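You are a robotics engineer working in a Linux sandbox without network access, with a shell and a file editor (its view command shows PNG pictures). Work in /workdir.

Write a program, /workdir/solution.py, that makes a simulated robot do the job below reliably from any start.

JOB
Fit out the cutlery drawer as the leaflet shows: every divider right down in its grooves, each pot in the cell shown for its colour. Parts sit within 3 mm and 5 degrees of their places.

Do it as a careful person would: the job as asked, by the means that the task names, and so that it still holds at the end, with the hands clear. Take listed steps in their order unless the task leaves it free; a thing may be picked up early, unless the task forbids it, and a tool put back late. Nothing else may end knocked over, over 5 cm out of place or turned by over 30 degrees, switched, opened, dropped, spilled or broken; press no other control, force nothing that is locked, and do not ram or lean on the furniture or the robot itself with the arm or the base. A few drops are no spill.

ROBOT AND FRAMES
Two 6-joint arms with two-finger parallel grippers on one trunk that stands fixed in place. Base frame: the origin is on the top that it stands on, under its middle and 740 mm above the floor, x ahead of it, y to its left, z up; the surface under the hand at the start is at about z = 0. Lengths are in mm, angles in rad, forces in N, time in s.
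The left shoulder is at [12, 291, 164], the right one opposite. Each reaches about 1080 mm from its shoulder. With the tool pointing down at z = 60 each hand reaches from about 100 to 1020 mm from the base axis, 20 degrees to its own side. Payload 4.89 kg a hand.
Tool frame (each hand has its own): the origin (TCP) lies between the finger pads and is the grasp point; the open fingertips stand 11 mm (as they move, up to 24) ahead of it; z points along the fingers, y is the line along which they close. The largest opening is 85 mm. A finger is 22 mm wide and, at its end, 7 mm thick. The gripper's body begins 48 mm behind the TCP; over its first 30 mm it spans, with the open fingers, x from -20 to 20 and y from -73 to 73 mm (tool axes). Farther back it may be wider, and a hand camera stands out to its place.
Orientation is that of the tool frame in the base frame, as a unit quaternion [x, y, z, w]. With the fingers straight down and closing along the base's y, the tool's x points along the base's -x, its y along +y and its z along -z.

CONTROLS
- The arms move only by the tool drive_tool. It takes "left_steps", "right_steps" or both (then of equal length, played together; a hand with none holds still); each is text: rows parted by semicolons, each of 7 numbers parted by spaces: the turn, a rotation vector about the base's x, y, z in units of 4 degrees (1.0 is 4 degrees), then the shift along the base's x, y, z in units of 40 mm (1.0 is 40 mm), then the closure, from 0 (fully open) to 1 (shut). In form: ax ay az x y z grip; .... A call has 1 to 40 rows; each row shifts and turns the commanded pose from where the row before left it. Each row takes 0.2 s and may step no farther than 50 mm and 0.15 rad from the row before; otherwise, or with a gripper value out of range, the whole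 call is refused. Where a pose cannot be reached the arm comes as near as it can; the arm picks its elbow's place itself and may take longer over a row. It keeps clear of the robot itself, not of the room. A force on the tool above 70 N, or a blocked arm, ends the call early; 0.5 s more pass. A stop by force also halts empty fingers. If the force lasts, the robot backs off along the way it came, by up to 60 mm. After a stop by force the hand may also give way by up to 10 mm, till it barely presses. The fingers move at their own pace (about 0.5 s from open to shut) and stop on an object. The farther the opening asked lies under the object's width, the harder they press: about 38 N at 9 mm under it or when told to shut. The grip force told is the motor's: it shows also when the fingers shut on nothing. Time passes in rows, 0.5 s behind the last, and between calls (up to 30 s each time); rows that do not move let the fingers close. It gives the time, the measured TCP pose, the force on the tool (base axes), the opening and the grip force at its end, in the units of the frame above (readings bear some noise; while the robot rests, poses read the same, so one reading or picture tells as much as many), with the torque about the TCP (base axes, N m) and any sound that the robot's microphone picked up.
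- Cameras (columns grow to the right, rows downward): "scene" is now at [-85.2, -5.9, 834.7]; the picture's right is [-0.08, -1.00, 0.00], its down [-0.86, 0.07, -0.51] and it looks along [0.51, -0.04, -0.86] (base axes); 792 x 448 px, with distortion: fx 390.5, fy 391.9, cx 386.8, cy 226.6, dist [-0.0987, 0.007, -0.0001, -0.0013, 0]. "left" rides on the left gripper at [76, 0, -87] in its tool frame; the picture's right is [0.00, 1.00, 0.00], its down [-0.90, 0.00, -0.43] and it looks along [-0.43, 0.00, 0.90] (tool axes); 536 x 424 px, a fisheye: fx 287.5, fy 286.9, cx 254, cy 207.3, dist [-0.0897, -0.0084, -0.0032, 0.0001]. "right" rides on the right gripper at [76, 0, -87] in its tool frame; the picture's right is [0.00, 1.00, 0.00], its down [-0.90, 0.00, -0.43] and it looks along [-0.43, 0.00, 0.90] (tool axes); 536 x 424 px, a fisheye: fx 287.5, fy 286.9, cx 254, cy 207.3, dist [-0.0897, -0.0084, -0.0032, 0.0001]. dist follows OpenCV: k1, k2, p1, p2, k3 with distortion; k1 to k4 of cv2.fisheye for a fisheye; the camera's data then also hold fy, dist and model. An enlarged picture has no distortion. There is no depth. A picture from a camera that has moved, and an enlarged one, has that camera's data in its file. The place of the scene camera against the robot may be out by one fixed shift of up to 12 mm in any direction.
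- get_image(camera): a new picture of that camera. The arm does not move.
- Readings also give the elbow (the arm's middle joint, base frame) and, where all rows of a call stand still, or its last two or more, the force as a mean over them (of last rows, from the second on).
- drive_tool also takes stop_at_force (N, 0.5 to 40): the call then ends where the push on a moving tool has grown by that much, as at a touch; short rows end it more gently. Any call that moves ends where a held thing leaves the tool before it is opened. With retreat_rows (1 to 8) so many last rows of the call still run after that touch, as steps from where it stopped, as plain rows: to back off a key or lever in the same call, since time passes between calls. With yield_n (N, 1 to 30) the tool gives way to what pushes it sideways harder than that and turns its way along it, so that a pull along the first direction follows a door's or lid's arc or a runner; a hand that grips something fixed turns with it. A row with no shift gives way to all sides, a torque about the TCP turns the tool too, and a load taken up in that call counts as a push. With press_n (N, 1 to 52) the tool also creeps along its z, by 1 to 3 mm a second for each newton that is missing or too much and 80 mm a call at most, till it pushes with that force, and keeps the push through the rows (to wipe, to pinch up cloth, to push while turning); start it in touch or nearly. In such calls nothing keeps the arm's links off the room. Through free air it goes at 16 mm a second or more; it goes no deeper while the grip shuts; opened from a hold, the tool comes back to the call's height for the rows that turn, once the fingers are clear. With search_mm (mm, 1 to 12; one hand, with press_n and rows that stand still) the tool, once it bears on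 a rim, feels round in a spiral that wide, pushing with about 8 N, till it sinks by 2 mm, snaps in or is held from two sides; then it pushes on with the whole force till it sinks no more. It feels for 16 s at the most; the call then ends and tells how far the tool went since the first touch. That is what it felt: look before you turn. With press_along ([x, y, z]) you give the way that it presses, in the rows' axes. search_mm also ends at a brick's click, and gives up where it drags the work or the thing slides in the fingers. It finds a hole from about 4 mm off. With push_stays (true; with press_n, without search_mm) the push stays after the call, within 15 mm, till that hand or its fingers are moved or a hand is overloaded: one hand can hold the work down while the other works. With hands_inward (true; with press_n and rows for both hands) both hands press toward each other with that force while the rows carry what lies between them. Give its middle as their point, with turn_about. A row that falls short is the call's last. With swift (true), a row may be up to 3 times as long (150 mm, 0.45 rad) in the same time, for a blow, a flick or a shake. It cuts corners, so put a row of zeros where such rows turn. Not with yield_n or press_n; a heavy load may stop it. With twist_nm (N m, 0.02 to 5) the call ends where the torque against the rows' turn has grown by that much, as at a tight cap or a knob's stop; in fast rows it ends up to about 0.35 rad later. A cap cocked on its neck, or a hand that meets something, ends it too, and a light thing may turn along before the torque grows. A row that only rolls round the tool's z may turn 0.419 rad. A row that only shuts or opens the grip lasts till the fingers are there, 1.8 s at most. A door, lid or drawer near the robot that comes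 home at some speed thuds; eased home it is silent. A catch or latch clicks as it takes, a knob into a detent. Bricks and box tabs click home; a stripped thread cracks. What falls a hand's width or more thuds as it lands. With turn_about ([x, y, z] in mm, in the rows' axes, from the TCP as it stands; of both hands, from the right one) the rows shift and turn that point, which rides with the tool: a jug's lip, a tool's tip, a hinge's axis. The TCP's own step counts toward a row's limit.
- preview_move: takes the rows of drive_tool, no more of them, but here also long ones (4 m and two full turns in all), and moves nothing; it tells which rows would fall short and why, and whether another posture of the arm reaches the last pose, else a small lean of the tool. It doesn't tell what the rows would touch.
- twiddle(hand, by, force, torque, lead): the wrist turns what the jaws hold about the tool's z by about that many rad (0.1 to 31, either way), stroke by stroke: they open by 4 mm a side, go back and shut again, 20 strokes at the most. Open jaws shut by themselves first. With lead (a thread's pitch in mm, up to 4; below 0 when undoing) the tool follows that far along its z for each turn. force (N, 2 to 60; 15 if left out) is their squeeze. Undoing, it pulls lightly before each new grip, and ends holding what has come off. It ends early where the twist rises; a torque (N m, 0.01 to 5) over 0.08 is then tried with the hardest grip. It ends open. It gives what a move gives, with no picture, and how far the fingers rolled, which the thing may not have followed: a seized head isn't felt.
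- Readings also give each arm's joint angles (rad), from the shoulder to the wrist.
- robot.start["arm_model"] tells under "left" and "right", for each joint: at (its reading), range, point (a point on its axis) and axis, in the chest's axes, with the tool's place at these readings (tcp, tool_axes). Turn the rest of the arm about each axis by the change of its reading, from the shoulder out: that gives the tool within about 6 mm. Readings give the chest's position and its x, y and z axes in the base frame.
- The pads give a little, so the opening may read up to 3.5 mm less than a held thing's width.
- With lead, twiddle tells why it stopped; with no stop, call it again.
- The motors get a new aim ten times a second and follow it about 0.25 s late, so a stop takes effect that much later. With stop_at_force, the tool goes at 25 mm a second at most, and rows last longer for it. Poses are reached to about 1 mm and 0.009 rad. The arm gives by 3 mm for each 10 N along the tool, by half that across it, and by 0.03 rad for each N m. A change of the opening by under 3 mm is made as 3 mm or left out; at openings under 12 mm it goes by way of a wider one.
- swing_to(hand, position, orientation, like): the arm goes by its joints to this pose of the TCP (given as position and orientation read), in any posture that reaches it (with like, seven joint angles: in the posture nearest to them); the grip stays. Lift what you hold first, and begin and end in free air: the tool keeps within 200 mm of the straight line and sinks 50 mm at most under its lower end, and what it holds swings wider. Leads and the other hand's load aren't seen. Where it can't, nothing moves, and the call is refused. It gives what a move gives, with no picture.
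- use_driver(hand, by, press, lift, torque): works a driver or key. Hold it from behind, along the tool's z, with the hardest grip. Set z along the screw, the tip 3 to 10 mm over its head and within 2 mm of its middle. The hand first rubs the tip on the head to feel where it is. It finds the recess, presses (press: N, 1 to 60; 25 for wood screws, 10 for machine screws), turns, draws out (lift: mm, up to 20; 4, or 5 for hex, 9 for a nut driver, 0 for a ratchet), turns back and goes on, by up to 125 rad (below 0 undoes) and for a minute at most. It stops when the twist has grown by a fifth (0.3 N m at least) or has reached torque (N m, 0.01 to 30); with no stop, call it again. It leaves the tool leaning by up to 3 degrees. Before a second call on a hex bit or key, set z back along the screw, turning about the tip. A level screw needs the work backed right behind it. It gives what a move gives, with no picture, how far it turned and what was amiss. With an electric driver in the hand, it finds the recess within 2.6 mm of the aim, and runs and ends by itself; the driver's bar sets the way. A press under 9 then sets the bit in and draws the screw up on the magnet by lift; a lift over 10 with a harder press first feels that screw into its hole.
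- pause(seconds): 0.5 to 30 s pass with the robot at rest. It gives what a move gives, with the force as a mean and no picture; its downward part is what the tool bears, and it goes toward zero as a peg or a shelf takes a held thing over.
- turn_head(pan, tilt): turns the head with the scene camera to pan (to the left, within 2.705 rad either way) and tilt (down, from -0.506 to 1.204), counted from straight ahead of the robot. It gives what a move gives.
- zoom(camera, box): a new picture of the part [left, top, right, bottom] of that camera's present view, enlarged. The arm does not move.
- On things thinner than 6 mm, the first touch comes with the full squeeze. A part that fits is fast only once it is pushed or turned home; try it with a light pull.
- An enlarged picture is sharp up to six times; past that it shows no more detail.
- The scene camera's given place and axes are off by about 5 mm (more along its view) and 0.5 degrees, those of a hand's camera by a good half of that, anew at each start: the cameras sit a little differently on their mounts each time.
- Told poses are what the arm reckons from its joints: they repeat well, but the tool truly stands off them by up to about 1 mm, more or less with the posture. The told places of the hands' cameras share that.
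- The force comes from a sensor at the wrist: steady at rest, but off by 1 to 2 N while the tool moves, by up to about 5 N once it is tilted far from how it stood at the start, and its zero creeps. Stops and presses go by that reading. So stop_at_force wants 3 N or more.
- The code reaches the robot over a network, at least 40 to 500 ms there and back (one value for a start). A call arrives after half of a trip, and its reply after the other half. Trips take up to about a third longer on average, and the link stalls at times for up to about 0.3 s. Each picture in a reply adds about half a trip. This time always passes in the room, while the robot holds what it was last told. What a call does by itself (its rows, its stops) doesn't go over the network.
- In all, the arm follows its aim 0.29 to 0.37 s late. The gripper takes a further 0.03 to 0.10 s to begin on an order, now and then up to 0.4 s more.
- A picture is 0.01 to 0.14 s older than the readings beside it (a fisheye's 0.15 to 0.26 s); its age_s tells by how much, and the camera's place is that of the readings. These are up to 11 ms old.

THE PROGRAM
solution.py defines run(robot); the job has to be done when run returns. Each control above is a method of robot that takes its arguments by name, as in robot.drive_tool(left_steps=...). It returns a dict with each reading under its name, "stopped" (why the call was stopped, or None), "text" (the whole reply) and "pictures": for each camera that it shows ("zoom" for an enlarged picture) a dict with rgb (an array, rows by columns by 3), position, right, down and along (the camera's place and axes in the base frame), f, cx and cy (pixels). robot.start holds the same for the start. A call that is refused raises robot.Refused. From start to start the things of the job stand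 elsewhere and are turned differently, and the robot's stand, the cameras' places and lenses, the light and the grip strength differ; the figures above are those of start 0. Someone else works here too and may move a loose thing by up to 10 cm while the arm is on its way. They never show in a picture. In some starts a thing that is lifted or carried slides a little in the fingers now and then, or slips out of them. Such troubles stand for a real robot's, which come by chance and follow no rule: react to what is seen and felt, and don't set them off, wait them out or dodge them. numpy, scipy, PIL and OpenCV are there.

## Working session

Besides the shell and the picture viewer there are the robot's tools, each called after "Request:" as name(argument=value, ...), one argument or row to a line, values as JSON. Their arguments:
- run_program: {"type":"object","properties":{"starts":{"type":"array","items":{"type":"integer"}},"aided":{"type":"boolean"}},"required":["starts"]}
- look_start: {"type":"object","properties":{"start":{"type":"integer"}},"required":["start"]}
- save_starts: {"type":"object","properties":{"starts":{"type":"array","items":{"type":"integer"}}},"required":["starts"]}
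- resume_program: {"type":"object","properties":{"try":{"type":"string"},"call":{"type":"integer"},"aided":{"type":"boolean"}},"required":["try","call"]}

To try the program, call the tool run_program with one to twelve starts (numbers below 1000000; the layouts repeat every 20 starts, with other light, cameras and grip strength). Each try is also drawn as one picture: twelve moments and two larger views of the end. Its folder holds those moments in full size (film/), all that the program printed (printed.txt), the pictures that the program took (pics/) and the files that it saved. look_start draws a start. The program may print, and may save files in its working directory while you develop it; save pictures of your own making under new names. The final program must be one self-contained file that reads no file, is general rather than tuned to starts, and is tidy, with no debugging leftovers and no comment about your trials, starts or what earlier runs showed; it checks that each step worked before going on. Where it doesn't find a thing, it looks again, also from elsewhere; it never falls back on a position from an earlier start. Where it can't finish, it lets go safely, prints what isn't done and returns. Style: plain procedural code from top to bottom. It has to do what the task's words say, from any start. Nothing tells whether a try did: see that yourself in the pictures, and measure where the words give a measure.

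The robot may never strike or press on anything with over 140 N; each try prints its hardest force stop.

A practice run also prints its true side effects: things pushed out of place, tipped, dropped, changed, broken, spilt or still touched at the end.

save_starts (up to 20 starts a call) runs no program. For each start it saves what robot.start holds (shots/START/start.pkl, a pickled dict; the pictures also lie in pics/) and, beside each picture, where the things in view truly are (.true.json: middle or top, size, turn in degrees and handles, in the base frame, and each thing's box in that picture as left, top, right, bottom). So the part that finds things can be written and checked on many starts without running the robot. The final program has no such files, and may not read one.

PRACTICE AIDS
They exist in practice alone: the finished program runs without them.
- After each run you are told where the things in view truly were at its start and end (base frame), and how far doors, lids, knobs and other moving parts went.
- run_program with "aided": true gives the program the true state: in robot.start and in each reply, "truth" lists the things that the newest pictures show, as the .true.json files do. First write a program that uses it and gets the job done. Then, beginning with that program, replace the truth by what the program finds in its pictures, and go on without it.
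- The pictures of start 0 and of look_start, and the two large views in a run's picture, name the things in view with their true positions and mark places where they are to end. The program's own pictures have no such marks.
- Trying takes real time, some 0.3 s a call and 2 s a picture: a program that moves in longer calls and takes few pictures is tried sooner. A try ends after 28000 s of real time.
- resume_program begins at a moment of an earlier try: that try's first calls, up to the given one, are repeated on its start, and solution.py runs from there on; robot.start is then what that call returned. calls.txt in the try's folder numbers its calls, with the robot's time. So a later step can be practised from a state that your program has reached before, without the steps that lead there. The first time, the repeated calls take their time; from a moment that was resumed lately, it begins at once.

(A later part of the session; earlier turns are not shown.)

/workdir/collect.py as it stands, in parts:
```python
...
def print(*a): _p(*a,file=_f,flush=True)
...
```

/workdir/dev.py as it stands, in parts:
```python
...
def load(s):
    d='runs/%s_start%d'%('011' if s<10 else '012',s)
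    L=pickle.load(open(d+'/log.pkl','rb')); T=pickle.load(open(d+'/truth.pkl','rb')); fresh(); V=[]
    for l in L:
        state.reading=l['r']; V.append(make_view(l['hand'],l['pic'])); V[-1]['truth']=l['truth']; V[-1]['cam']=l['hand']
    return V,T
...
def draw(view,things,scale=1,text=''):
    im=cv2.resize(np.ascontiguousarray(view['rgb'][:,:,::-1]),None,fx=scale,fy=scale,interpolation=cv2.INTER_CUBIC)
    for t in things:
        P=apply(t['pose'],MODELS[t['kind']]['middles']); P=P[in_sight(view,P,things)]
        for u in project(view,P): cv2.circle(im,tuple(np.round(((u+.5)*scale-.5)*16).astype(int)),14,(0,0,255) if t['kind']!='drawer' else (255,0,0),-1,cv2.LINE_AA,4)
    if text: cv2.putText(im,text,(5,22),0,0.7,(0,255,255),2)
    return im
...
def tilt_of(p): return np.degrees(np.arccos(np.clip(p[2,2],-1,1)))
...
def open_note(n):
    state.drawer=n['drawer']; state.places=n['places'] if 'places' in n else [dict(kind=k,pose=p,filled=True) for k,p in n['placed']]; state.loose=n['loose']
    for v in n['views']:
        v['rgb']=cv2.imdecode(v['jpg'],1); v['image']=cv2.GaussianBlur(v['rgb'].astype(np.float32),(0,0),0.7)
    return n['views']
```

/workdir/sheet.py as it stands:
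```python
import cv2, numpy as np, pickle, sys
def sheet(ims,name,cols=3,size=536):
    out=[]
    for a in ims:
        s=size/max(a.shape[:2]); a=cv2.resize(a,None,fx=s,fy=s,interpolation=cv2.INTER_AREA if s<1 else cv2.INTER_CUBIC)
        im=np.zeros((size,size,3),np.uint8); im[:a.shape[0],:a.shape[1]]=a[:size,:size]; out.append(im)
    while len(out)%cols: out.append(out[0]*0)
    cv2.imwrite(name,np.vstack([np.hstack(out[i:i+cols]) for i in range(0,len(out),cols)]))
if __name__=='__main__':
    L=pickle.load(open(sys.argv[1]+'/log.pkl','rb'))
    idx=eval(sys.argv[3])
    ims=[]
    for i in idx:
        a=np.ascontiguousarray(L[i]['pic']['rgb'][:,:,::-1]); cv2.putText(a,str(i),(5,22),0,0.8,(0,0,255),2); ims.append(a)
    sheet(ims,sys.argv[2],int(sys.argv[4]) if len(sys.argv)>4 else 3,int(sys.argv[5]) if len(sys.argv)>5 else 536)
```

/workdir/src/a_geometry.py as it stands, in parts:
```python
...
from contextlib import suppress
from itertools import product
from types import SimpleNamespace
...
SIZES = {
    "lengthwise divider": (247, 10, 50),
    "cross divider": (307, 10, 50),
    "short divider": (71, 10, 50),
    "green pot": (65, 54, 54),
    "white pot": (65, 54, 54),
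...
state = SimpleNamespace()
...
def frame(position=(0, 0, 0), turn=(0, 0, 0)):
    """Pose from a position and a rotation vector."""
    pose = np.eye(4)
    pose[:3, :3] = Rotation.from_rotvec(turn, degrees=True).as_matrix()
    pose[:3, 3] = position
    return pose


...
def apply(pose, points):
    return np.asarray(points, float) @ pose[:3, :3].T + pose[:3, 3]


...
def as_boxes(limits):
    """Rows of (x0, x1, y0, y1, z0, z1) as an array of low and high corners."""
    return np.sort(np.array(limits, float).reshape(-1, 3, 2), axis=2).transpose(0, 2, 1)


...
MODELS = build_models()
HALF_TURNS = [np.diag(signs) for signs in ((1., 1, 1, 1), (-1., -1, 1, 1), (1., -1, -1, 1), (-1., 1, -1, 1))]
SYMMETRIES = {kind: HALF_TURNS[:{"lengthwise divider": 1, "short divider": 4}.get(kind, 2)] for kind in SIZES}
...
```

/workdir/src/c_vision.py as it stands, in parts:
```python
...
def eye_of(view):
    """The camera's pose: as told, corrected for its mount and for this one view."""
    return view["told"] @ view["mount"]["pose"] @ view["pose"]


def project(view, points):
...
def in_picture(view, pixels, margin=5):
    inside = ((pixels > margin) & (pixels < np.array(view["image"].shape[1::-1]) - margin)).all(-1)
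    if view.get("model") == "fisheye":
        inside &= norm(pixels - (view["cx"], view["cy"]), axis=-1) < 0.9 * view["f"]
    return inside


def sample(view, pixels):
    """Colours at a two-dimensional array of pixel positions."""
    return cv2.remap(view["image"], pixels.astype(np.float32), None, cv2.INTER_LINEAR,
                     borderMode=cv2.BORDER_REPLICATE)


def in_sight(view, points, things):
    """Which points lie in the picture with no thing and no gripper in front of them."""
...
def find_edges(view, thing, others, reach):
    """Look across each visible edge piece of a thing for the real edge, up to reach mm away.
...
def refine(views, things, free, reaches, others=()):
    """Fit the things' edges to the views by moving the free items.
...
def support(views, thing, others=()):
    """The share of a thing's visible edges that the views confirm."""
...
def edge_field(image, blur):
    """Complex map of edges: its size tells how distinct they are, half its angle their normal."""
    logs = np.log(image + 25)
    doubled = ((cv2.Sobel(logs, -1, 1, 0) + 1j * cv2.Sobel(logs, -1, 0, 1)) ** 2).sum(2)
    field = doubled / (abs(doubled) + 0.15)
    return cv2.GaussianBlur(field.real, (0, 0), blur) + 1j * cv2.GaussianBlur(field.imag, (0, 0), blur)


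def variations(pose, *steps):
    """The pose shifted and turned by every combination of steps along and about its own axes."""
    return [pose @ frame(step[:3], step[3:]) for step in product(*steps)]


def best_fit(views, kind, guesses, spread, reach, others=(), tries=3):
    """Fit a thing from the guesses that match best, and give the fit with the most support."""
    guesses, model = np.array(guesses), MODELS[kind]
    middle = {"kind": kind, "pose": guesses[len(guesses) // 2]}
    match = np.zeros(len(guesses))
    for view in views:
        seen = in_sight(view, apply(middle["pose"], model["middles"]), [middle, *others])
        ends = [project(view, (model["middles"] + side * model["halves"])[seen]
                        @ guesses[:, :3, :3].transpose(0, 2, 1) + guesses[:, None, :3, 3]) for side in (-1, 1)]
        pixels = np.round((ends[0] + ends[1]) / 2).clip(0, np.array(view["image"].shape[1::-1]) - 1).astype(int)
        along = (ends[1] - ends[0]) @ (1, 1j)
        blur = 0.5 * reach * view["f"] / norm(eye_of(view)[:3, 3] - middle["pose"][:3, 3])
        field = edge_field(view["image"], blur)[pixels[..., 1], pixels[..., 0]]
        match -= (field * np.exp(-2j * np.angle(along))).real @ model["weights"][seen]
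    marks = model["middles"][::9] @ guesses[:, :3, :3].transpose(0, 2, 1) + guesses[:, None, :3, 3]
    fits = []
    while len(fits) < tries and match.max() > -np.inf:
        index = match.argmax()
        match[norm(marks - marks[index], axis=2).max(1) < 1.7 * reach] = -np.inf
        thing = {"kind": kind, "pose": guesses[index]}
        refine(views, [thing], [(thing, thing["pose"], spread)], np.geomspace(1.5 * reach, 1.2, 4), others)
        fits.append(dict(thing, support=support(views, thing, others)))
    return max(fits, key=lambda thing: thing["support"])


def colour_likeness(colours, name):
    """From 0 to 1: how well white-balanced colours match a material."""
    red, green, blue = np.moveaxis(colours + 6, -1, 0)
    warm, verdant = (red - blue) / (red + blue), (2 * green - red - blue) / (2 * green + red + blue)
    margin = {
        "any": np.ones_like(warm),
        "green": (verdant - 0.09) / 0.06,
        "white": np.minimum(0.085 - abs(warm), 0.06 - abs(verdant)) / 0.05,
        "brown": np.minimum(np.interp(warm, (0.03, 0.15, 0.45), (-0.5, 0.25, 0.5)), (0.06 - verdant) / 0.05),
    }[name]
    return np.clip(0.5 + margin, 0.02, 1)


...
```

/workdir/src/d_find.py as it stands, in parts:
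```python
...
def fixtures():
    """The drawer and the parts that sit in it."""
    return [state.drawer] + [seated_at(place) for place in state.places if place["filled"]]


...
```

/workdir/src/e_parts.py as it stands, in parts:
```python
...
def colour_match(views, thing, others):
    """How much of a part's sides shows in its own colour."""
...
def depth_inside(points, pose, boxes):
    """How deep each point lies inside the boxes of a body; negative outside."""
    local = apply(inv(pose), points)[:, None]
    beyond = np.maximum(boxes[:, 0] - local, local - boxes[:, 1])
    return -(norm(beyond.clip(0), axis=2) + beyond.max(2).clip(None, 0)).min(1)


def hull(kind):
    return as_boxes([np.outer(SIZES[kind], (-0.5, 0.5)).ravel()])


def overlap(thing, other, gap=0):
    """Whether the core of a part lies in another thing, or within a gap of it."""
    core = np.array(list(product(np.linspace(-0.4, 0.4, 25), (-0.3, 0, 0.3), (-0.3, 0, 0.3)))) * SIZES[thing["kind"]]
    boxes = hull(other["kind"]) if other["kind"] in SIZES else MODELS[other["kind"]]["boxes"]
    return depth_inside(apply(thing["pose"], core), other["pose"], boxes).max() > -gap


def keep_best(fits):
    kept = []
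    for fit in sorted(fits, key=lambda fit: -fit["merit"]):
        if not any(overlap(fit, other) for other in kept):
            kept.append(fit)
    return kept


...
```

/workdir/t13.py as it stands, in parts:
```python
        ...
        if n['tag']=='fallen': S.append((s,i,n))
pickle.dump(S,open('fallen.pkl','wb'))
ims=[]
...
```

View /workdir/v/a.png

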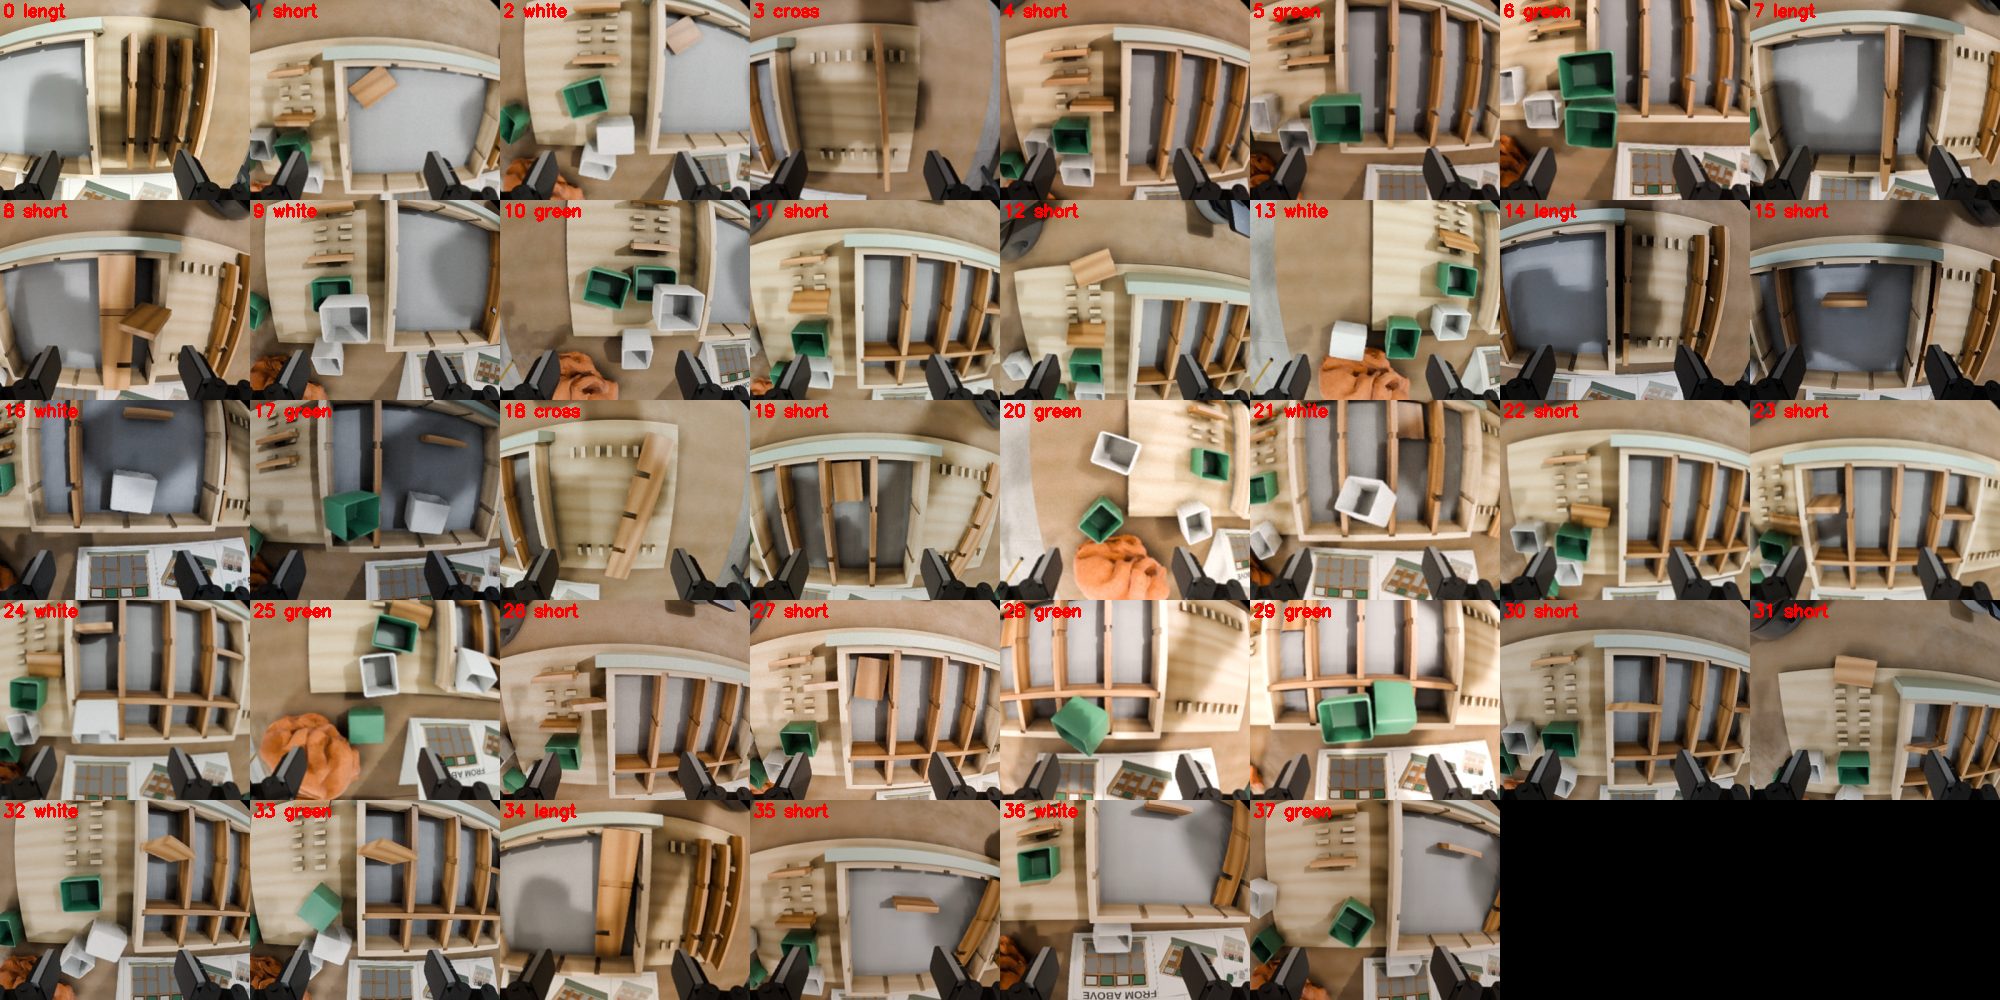

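```bash
cd /workdir && python - <<'EOF'
def sub(f,a,b,n=1):
    s=open(f).read(); assert s.count(a)>=1,(f,a); open(f,'w').write(s.replace(a,b))
s=open('src/c_vision.py').read()
a=s.index('def best_fit'); b=s.index('def colour_likeness')
s=s[:a]+'''def apply_each(poses, points):
    return points @ poses[:, :3, :3].transpose(0, 2, 1) + poses[:, None, :3, 3]


def edge_match(view, middles, halves, blur):
    """From -1 to 1: how well the view shows an edge along each short piece, give or take blur mm."""
    first, last = project(view, middles - halves), project(view, middles + halves)
    shown = in_picture(view, first) & in_picture(view, last)
    columns, rows = np.moveaxis(np.round((first + last) / 2 * shown[..., None]).astype(int), -1, 0)
    field = edge_field(view["image"], blur * view["f"] / norm(eye_of(view)[:3, 3] - state.focus))
    return -(field[rows, columns] * np.exp(-2j * np.angle((last - first) @ (1, 1j)))).real * shown


def best_apart(scores, marks, gap, count):
    """Indices of the best scores whose marks lie at least a gap apart."""
    scores, chosen = scores.copy(), []
    while len(chosen) < count and scores.max(initial=-np.inf) > -np.inf:
        chosen.append(scores.argmax())
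        scores[norm(marks - marks[chosen[-1]], axis=2).max(1) < gap] = -np.inf
    return chosen


def best_fit(views, kind, guesses, spread, reach, others=(), tries=3):
    """Fit a thing from the guesses that match best, and give the fit with the most support."""
    guesses, model = np.array(guesses), MODELS[kind]
    middle = {"kind": kind, "pose": guesses[len(guesses) // 2]}
    match = np.zeros(len(guesses))
    for view in views:
        seen = in_sight(view, apply(middle["pose"], model["middles"]), [middle, *others])
        halves = model["halves"][seen] @ guesses[:, :3, :3].transpose(0, 2, 1)
        match += edge_match(view, apply_each(guesses, model["middles"][seen]), halves, reach / 2) @ model["weights"][seen]
    fits = []
    for index in best_apart(match, apply_each(guesses, model["middles"][::9]), 1.7 * reach, tries):
        thing = {"kind": kind, "pose": guesses[index]}
        refine(views, [thing], [(thing, thing["pose"], spread)], np.geomspace(1.5 * reach, 1.2, 4), others)
        fits.append(dict(thing, support=support(views, thing, others)))
    return max(fits, key=lambda thing: thing["support"])


'''+s[b:]
s=s.replace('''    field = edge_field(view["image"], blur * view["f"] / norm(eye_of(view)[:3, 3] - state.focus))
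''','''    distance = norm(middles - eye_of(view)[:3, 3], axis=-1).mean() if middles.size else 1e3
    field = edge_field(view["image"], blur * view["f"] / distance)
''')
open('src/c_vision.py','w').write(s)
EOF
cat > src/e_parts2.py <<'EOF'


def picture_lines(view, centre, radius):
    """Straight edges that a view shows round a centre, as pairs of rays from the camera to their ends."""
    axis = np.arange(-radius, radius)
    pixels = project(view, np.stack([*np.meshgrid(axis, axis), np.zeros((len(axis),) * 2)], -1) + centre)
    image = 110 * np.log(sample(view, pixels) / 28 + 1) * in_picture(view, pixels)[..., None]
    found = [cv2.createLineSegmentDetector(quant=1.2).detect(image[..., colour].astype(np.uint8))[0] for colour in (0, 2)]
    ends = np.vstack([lines.reshape(-1, 2, 2) for lines in found if lines is not None] + [np.zeros((0, 2, 2))])
    ends = ends[norm(ends[:, 0] - ends[:, 1], axis=1) > 18]
    return np.pad(ends - radius, ((0, 0), (0, 0), (0, 1))) + centre - eye_of(view)[:3, 3]


def space_lines(views, centre, radius):
    """Straight edges in space near a centre, found where the lines of two views cut; the clearest first."""
    sights = [(eye_of(view)[:3, 3], picture_lines(view, np.r_[centre[:2], 50], radius + 60)) for view in views]
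    lines = []
    for (eye, rays), (other_eye, other_rays) in permutations(sights, 2):
        normals = np.cross(other_rays[:, 0], other_rays[:, 1])
        reach = (normals @ (other_eye - eye))[:, None] / (np.einsum("iek,jk->ije", rays, normals) + 1e-9)
        ends = (eye + reach[..., None] * rays[:, None]).reshape(-1, 2, 3)
        lines.append(ends[((ends[..., 2] > -3) & (ends[..., 2] < 140)).all(1)])
    lines = np.vstack(lines)
    ways = lines[:, 1:] - lines[:, :1]
    middles = lines[:, :1] + ways * np.linspace(0.1, 0.9, 6)[:, None]
    matches = np.sort([edge_match(view, middles, ways / 12, 0.7).mean(1) for view in views], axis=0)
    return lines, matches[-3] + 0.5 * matches.mean(0)


def poses_on_line(kind, line):
    """Poses in which a part has one of its outer edges along a line."""
    way, size = line[1] - line[0], np.array(SIZES[kind])
    along = frame(line.mean(0))
    along[:3, :3] = Rotation.align_vectors([way], [(1, 0, 0)])[0].as_matrix()
    rolls = along @ ROLLS
    poses = {}
    for turn in CUBE_TURNS:
        length, width, height = np.round(abs(turn[:3, :3]) @ size)
        if length > max(norm(way) - 4, size[0] / 2):
            slides = np.linspace(-0.5, 0.5, 3 if length < 100 else 7) * (length - norm(way))
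            poses[length, width] = [rolls @ frame((slide, width / 2, height / 2)) @ turn for slide in slides]
    return np.reshape(list(poses.values()), (-1, 4, 4))


def search_fallen(views, kind, centre, radius, others):
    """Fits of parts of a kind that lie any way up near a centre."""
    size, model = np.array(SIZES[kind]), MODELS[kind]
    corners = np.array(list(product((-0.5, 0.5), repeat=3))) * size
    lines, clearness = space_lines(views, centre, radius)
    lengths = norm(lines[:, 1] - lines[:, 0], axis=1)
    clearness[(lengths < size[0] / 6) | (lengths > size[0] + 4)] = -np.inf
    for other in others:
        depths = depth_inside(np.linspace(lines[:, 0], lines[:, 1], 5).reshape(-1, 3), other["pose"], MODELS[other["kind"]]["boxes"]) if 0 else 0
    chosen = best_apart(clearness, np.stack([lines.mean(1), abs(lines[:, 1] - lines[:, 0]) / 2], 1), 2.5, 250)
    poses = np.vstack([poses_on_line(kind, line) for line in lines[chosen]])
    lowest = apply_each(poses, corners)[..., 2].min(1)
    poses = poses[(lowest > -4) & (lowest < 90) & (norm(poses[:, :2, 3] - centre[:2], axis=1) < radius)]
    inner = apply_each(poses, corners * 0.6)
    tint = np.mean([colour_seen(view, inner, model["colour"]).mean(1) for view in views], axis=0)
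    n0 = len(poses)
    keep = np.argsort(-tint)[:20000]
    poses, tint, inner = poses[keep], tint[keep], inner[keep]
    for other in others:
        clear = depth_inside(inner.reshape(-1, 3), other["pose"], hull(other["kind"])).reshape(-1, 8).max(1) < 1
        poses, tint, inner = poses[clear], tint[clear], inner[clear]
    pieces = np.s_[::len(model["middles"]) // 60 + 1]
    middles, halves = apply_each(poses, model["middles"][pieces]), model["halves"][pieces] @ poses[:, :3, :3].transpose(0, 2, 1)
    match = sum(edge_match(view, middles, halves, 1.2) @ model["weights"][pieces] for view in views) * tint ** 2
    outline = np.concatenate([poses[:, None, :3, 3], abs(poses[:, None, :3, :3]) @ size / 2], 1)
    fits = []
    for rank, index in enumerate(best_apart(match, outline, 6, 14)):
        variants = []
        for turn in CUBE_TURNS:
            if np.allclose(abs(turn[:3, :3]) @ size, size) and not any(np.allclose(turn @ same, other) for same in SYMMETRIES[kind] for other in variants):
                variants.append(turn)
        for turn in variants:
            slides = np.arange(-0.2, 0.2, 3 / size[0]) * size[0]
            fit = best_fit(views, kind, variations(poses[index] @ turn, slides, [0], [0], [0], [0], [0]), (5, 5, 5, 6, 6, 6), 2.2, others, 1)
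            fit["colour"] = colour_match(views, fit, others)
            fits.append(dict(fit, merit=fit["support"] * min(1, fit["colour"] / 0.7), rank=rank))
    state.dbg = len(lines), n0, len(poses)
    return fits


def colour_seen(view, points, name):
    """How well a view shows a material's colour at these points; one half where it doesn't show them."""
    pixels = project(view, points)
    shown = in_picture(view, pixels)
    columns, rows = np.moveaxis(np.round(pixels * shown[..., None]).astype(int), -1, 0)
    return np.where(shown, colour_likeness(view["image"] / view["mount"]["white"], name)[rows, columns], 0.5)
EOF
python - <<'EOF'
def sub(f,a,b,n=1):
    s=open(f).read(); assert s.count(a)>=1,(f,a); open(f,'w').write(s.replace(a,b))
sub('/workdir/src/a_geometry.py','import product','import permutations, product')
sub('/workdir/src/a_geometry.py','HALF_TURNS = ','''CUBE_TURNS = [frame(turn=turn) for turn in Rotation.create_group("O").as_rotvec(degrees=True)]
ROLLS = np.array([frame(turn=(roll, 0, 0)) for roll in range(0, 360, 8)])
HALF_TURNS = ''')
sub('/workdir/src/e_parts.py','''    return as_boxes([np.outer(SIZES[kind], (-0.5, 0.5)).ravel()])''','''    """The boxes that a thing fills, a part's hollows included."""
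    return as_boxes([np.outer(SIZES[kind], (-0.5, 0.5)).ravel()]) if kind in SIZES else MODELS[kind]["boxes"]''')
sub('/workdir/src/e_parts.py','''    boxes = hull(other["kind"]) if other["kind"] in SIZES else MODELS[other["kind"]]["boxes"]
    return depth_inside(apply(thing["pose"], core), other["pose"], boxes).max() > -gap''','''    return depth_inside(apply(thing["pose"], core), other["pose"], hull(other["kind"])).max() > -gap''')
EOF
cat > t14.py <<'EOF'
from dev import *
import dev
from multiprocessing import Pool
cv2.setNumThreads(1)
S=pickle.load(open('fallen.pkl','rb'))
def one(k):
    s,i,n=S[k]; V=open_note(n); c=n['things'][0]['pose'][:3,3]; kind=n['things'][0]['kind']; t=time.process_time()
    fits=keep_best(search_fallen(V,kind,c,170,fixtures()))
    T=[t for t in n['truth'] if t['name']==kind]; o=[]
    for f in fits[:4]:
        tt=min(T,key=lambda t:norm(t['centre']-f['pose'][:3,3]),default=None)
        e=norm(tt['centre']-f['pose'][:3,3]) if tt else 99
        o.append('%.2f r%d e%.0f t%.0f/%s'%(f['merit'],f['rank'],e,tilt_of(f['pose']),tt and tt['tilt']) if e<8 else '(%.2f)'%f['merit'])
    im=draw(V[2],[f for f in fits if f['merit']>0.5][:3],1.5)[15:495,102:702]; im=cv2.resize(im,(400,320),interpolation=cv2.INTER_AREA); cv2.putText(im,'%d %s'%(k,kind[:5]),(3,16),0,0.55,(0,0,255),2)
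    print(k,kind[:5],'%.0fs'%(time.process_time()-t),*([state.dbg] if len(sys.argv)>2 else []),' | '.join(o),flush=True)
    return im,fits
ks=eval(sys.argv[1])
R=Pool(2).map(one,ks,1); ims=[r[0] for r in R]; pickle.dump(dict(zip(ks,[r[1] for r in R])),open('fits.pkl','wb'))
while len(ims)%5: ims.append(ims[0]*0)
cv2.imwrite('v/a.png',np.vstack([np.hstack(ims[i:i+5]) for i in range(0,len(ims),5)]))
EOF
OMP_NUM_THREADS=1 OPENBLAS_NUM_THREADS=1 timeout 550 python t14.py "range(10)" d
```

```text
1 short 7s (72920, 67131, 19886) 0.70 r0 e0 t2/0 | 0.63 r2 e1 t3/0
0 lengt 21s (149262, 86942, 20000) 0.72 r1 e1 t2/0 | 0.67 r2 e2 t5/0 | 0.65 r4 e6 t14/0 | (0.48)
2 white 16s (124981, 38944, 17517) 0.73 r3 e2 t87/89 | 0.62 r0 e3 t167/14
4 short 9s (121264, 69926, 17427) 0.65 r10 e3 t6/0 | 0.57 r3 e4 t8/0 | (0.49) | (0.39)
3 cross 15s (91270, 45474, 19827) 0.71 r11 e1 t0/0
5 green 20s (190424, 31373, 16393) 0.68 r3 e1 t1/0
6 green 22s (245844, 38404, 17982) 0.69 r0 e1 t1/0 | 0.69 r7 e1 t0/0
8 short 8s (105320, 70157, 15719) 0.83 r2 e1 t123/57 | (0.59) | (0.56) | (0.50)
7 lengt 22s (137546, 61802, 12634) 0.79 r0 e1 t0/0
9 white 16s (118447, 39926, 18637) 0.67 r4 e2 t93/0 | 0.63 r1 e2 t163/18
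```

```bash
cd /workdir && export OMP_NUM_THREADS=1 OPENBLAS_NUM_THREADS=1; timeout 570 python t14.py "range(10,38)" | sort -n
```

```text
10 green 17s 0.61 r3 e3 t174/0
11 short 9s (0.72) | (0.45) | (0.45) | (0.45)
12 short 9s 0.70 r1 e2 t87/90 | (0.52) | (0.43)
13 white 17s 0.73 r2 e3 t178/0 | 0.61 r7 e1 t91/89
14 lengt 21s 0.57 r0 e3 t16/0 | (0.43)
15 short 8s 0.85 r0 e1 t180/0 | (0.74) | (0.69) | (0.65)
16 white 18s 0.75 r0 e1 t90/89 | (0.57)
17 green 17s 0.67 r12 e1 t93/43
18 cross 15s 0.65 r11 e2 t91/90 | (0.17)
19 short 8s 0.83 r3 e1 t90/90 | (0.47) | (0.45) | (0.44)
20 green 17s 0.74 r6 e1 t88/0
21 white 21s 0.65 r9 e3 t131/50 | (0.57)
22 short 9s 0.74 r0 e1 t115/114 | (0.39)
23 short 10s 0.81 r6 e1 t90/90 | 0.76 r5 e1 t115/114 | (0.53) | (0.48)
24 white 22s 0.68 r1 e1 t137/44 | (0.52) | (0.44)
25 green 20s 0.78 r0 e1 t88/89 | 0.60 r1 e4 t178/0
26 short 9s 0.80 r3 e2 t108/72 | 0.75 r0 e2 t0/0 | (0.47) | (0.46)
27 short 9s 0.85 r4 e2 t88/90 | (0.70) | (0.44)
28 green 20s 0.65 r1 e3 t134/45
29 green 21s 0.63 r13 e2 t6/7 | 0.58 r3 e2 t93/88
30 short 10s 0.71 r1 e1 t135/45 | (0.54) | (0.53) | (0.49)
31 short 8s 0.72 r4 e1 t44/45 | 0.69 r0 e1 t89/90 | (0.38) | (0.37)
32 white 22s 0.74 r3 e2 t179/180 | 0.65 r0 e2 t101/13
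33 green 21s 0.74 r0 e1 t89/89
34 lengt 21s 0.70 r0 e0 t89/89
35 short 7s 0.82 r1 e1 t180/180 | 0.78 r4 e1 t1/0 | 0.58 r11 e7 t3/0 | (0.47)
36 white 18s 0.62 r4 e2 t22/22 | (0.58) | (0.54) | (0.44)
37 green 17s 0.68 r7 e2 t1/0
```

```bash
cd /workdir && python -c "
import cv2,numpy as np
a=cv2.imread('v/a.png'); t=[a[320*(i//5):320*(i//5)+320,400*(i%5):400*(i%5)+400] for i in range(28)]
p=[t[k-10] for k in (11,14,15,16,17,21,24,27,28,30)]
cv2.imwrite('v/b.png',np.vstack([np.hstack(p[:5]),np.hstack(p[5:])]))"
```

```text
(no output)
```

View /workdir/v/b.png

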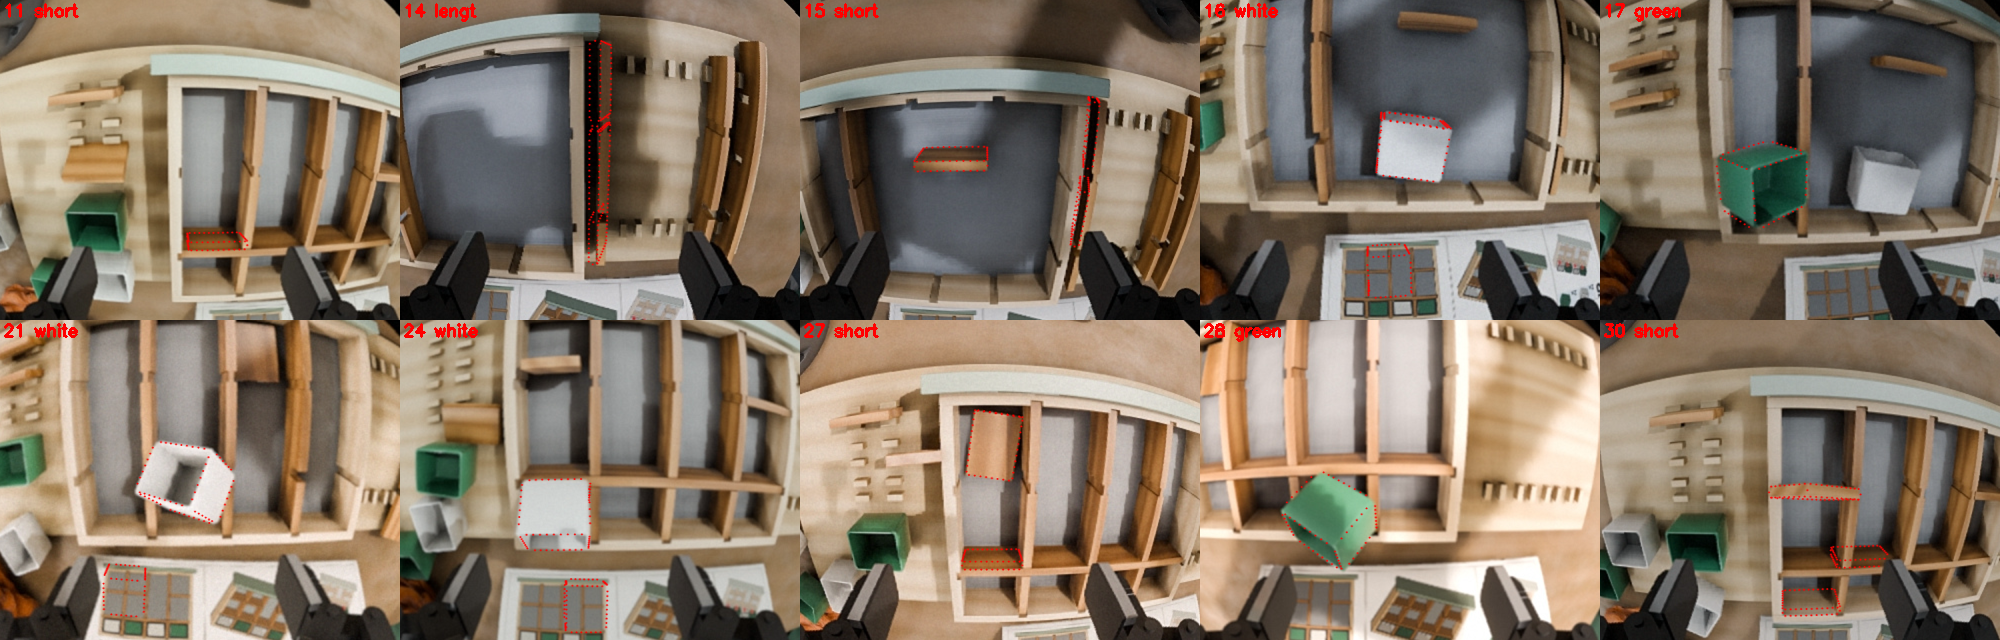

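```bash
cd /workdir && export OMP_NUM_THREADS=1 OPENBLAS_NUM_THREADS=1; cat > t15.py <<'EOF'
from dev import *
S=pickle.load(open('fallen.pkl','rb')); F=pickle.load(open('fits.pkl','rb'))
def cv_(views,thing,others):
    c=v=0
    for view in views:
        _, slope, offset, distinct, weights = find_edges(view, thing, others, 1.2)
        c += weights @ (distinct * np.exp(-offset ** 2 / (1 + (0.7 * norm(slope, axis=1)) ** 2))); v += weights.sum()
    return c,v
for k,fits in F.items():
    s,i,n=S[k]; kind=n['things'][0]['kind']
    if 'pot' not in kind: continue
    V=open_note(n); T=[t for t in n['truth'] if t['name']==kind]
    for f in fits[:2]:
        tt=min(T,key=lambda t:norm(t['centre']-f['pose'][:3,3]))
        if norm(tt['centre']-f['pose'][:3,3])>8: continue
        o=[]
        for r in (0,90,180,270):
            g=best_fit(V,kind,variations(f['pose']@frame(turn=(r,0,0)),*[(-2,0,2)]*3,*[(-4,0,4)]*3),(5,5,5,6,6,6),2.2,fixtures(),2)
            c,v=cv_(V,g,fixtures()); o.append('%s%3.0f %.2f %3.0f %3.0f'%('*' if abs(tilt_of(g['pose'])-tt['tilt'])<8 else ' ',tilt_of(g['pose']),c/(v+4),v,c-0.35*v))
        print(k,kind[:5],' |'.join(o))
EOF
python t15.py
```

```text
10 green  176 0.61 170  46 |  88 0.58 200  48 |*  3 0.60 301  79 |  92 0.59 207  52
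13 white  179 0.73 166  66 |  89 0.66 197  64 |*  0 0.67 274  90 |  95 0.61 152  42
13 white * 91 0.61 162  44 |   1 0.36 296   4 |* 91 0.53 222  41 | 176 0.47 175  24
16 white * 90 0.75 205  85 |   3 0.43 295  26 |* 92 0.70 189  70 | 178 0.65 178  56
17 green   93 0.67 232  77 | 138 0.61 189  52 |  87 0.62 236  67 |* 44 0.67 298  97
20 green   88 0.74 230  93 |*  1 0.68 302 102 |  92 0.70 191  70 | 180 0.70 178  65
21 white  131 0.65 193  60 |  64 0.52 265  47 |* 50 0.53 300  55 | 119 0.61 213  57
24 white  137 0.68 161  55 |* 47 0.46 290  32 |* 44 0.62 252  70 | 137 0.59 159  41
25 green * 88 0.78 141  63 |   2 0.41 282  18 |* 94 0.64 170  52 | 175 0.58 153  37
25 green  177 0.60 170  45 |  96 0.49 208  32 |*  2 0.60 283  73 |  85 0.53 183  34
28 green  135 0.65 195  62 | 127 0.57 194  45 |* 45 0.61 292  79 |  58 0.53 301  57
29 green *  8 0.63 315  91 |  87 0.60 231  59 | 173 0.61 189  51 | 101 0.60 214  57
29 green * 92 0.59 203  52 | 132 0.49 183  28 |* 89 0.58 231  56 |  48 0.50 294  47
32 white *179 0.74 169  69 |  88 0.64 228  70 |   3 0.41 295  19 |  92 0.70 169  61
32 white  101 0.65 213  67 |* 13 0.62 296  83 |  80 0.63 254  74 | 168 0.64 190  57
33 green * 89 0.75 182  75 |* 90 0.57 176  42 |* 91 0.70 182  66 |* 90 0.56 228  50
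36 white * 22 0.62 262  73 | 115 0.65 159  50 | 158 0.72 156  60 |  66 0.59 236  58
37 green *  1 0.68 306 103 |  88 0.66 191  63 | 179 0.62 180  52 |  88 0.66 230  74
```

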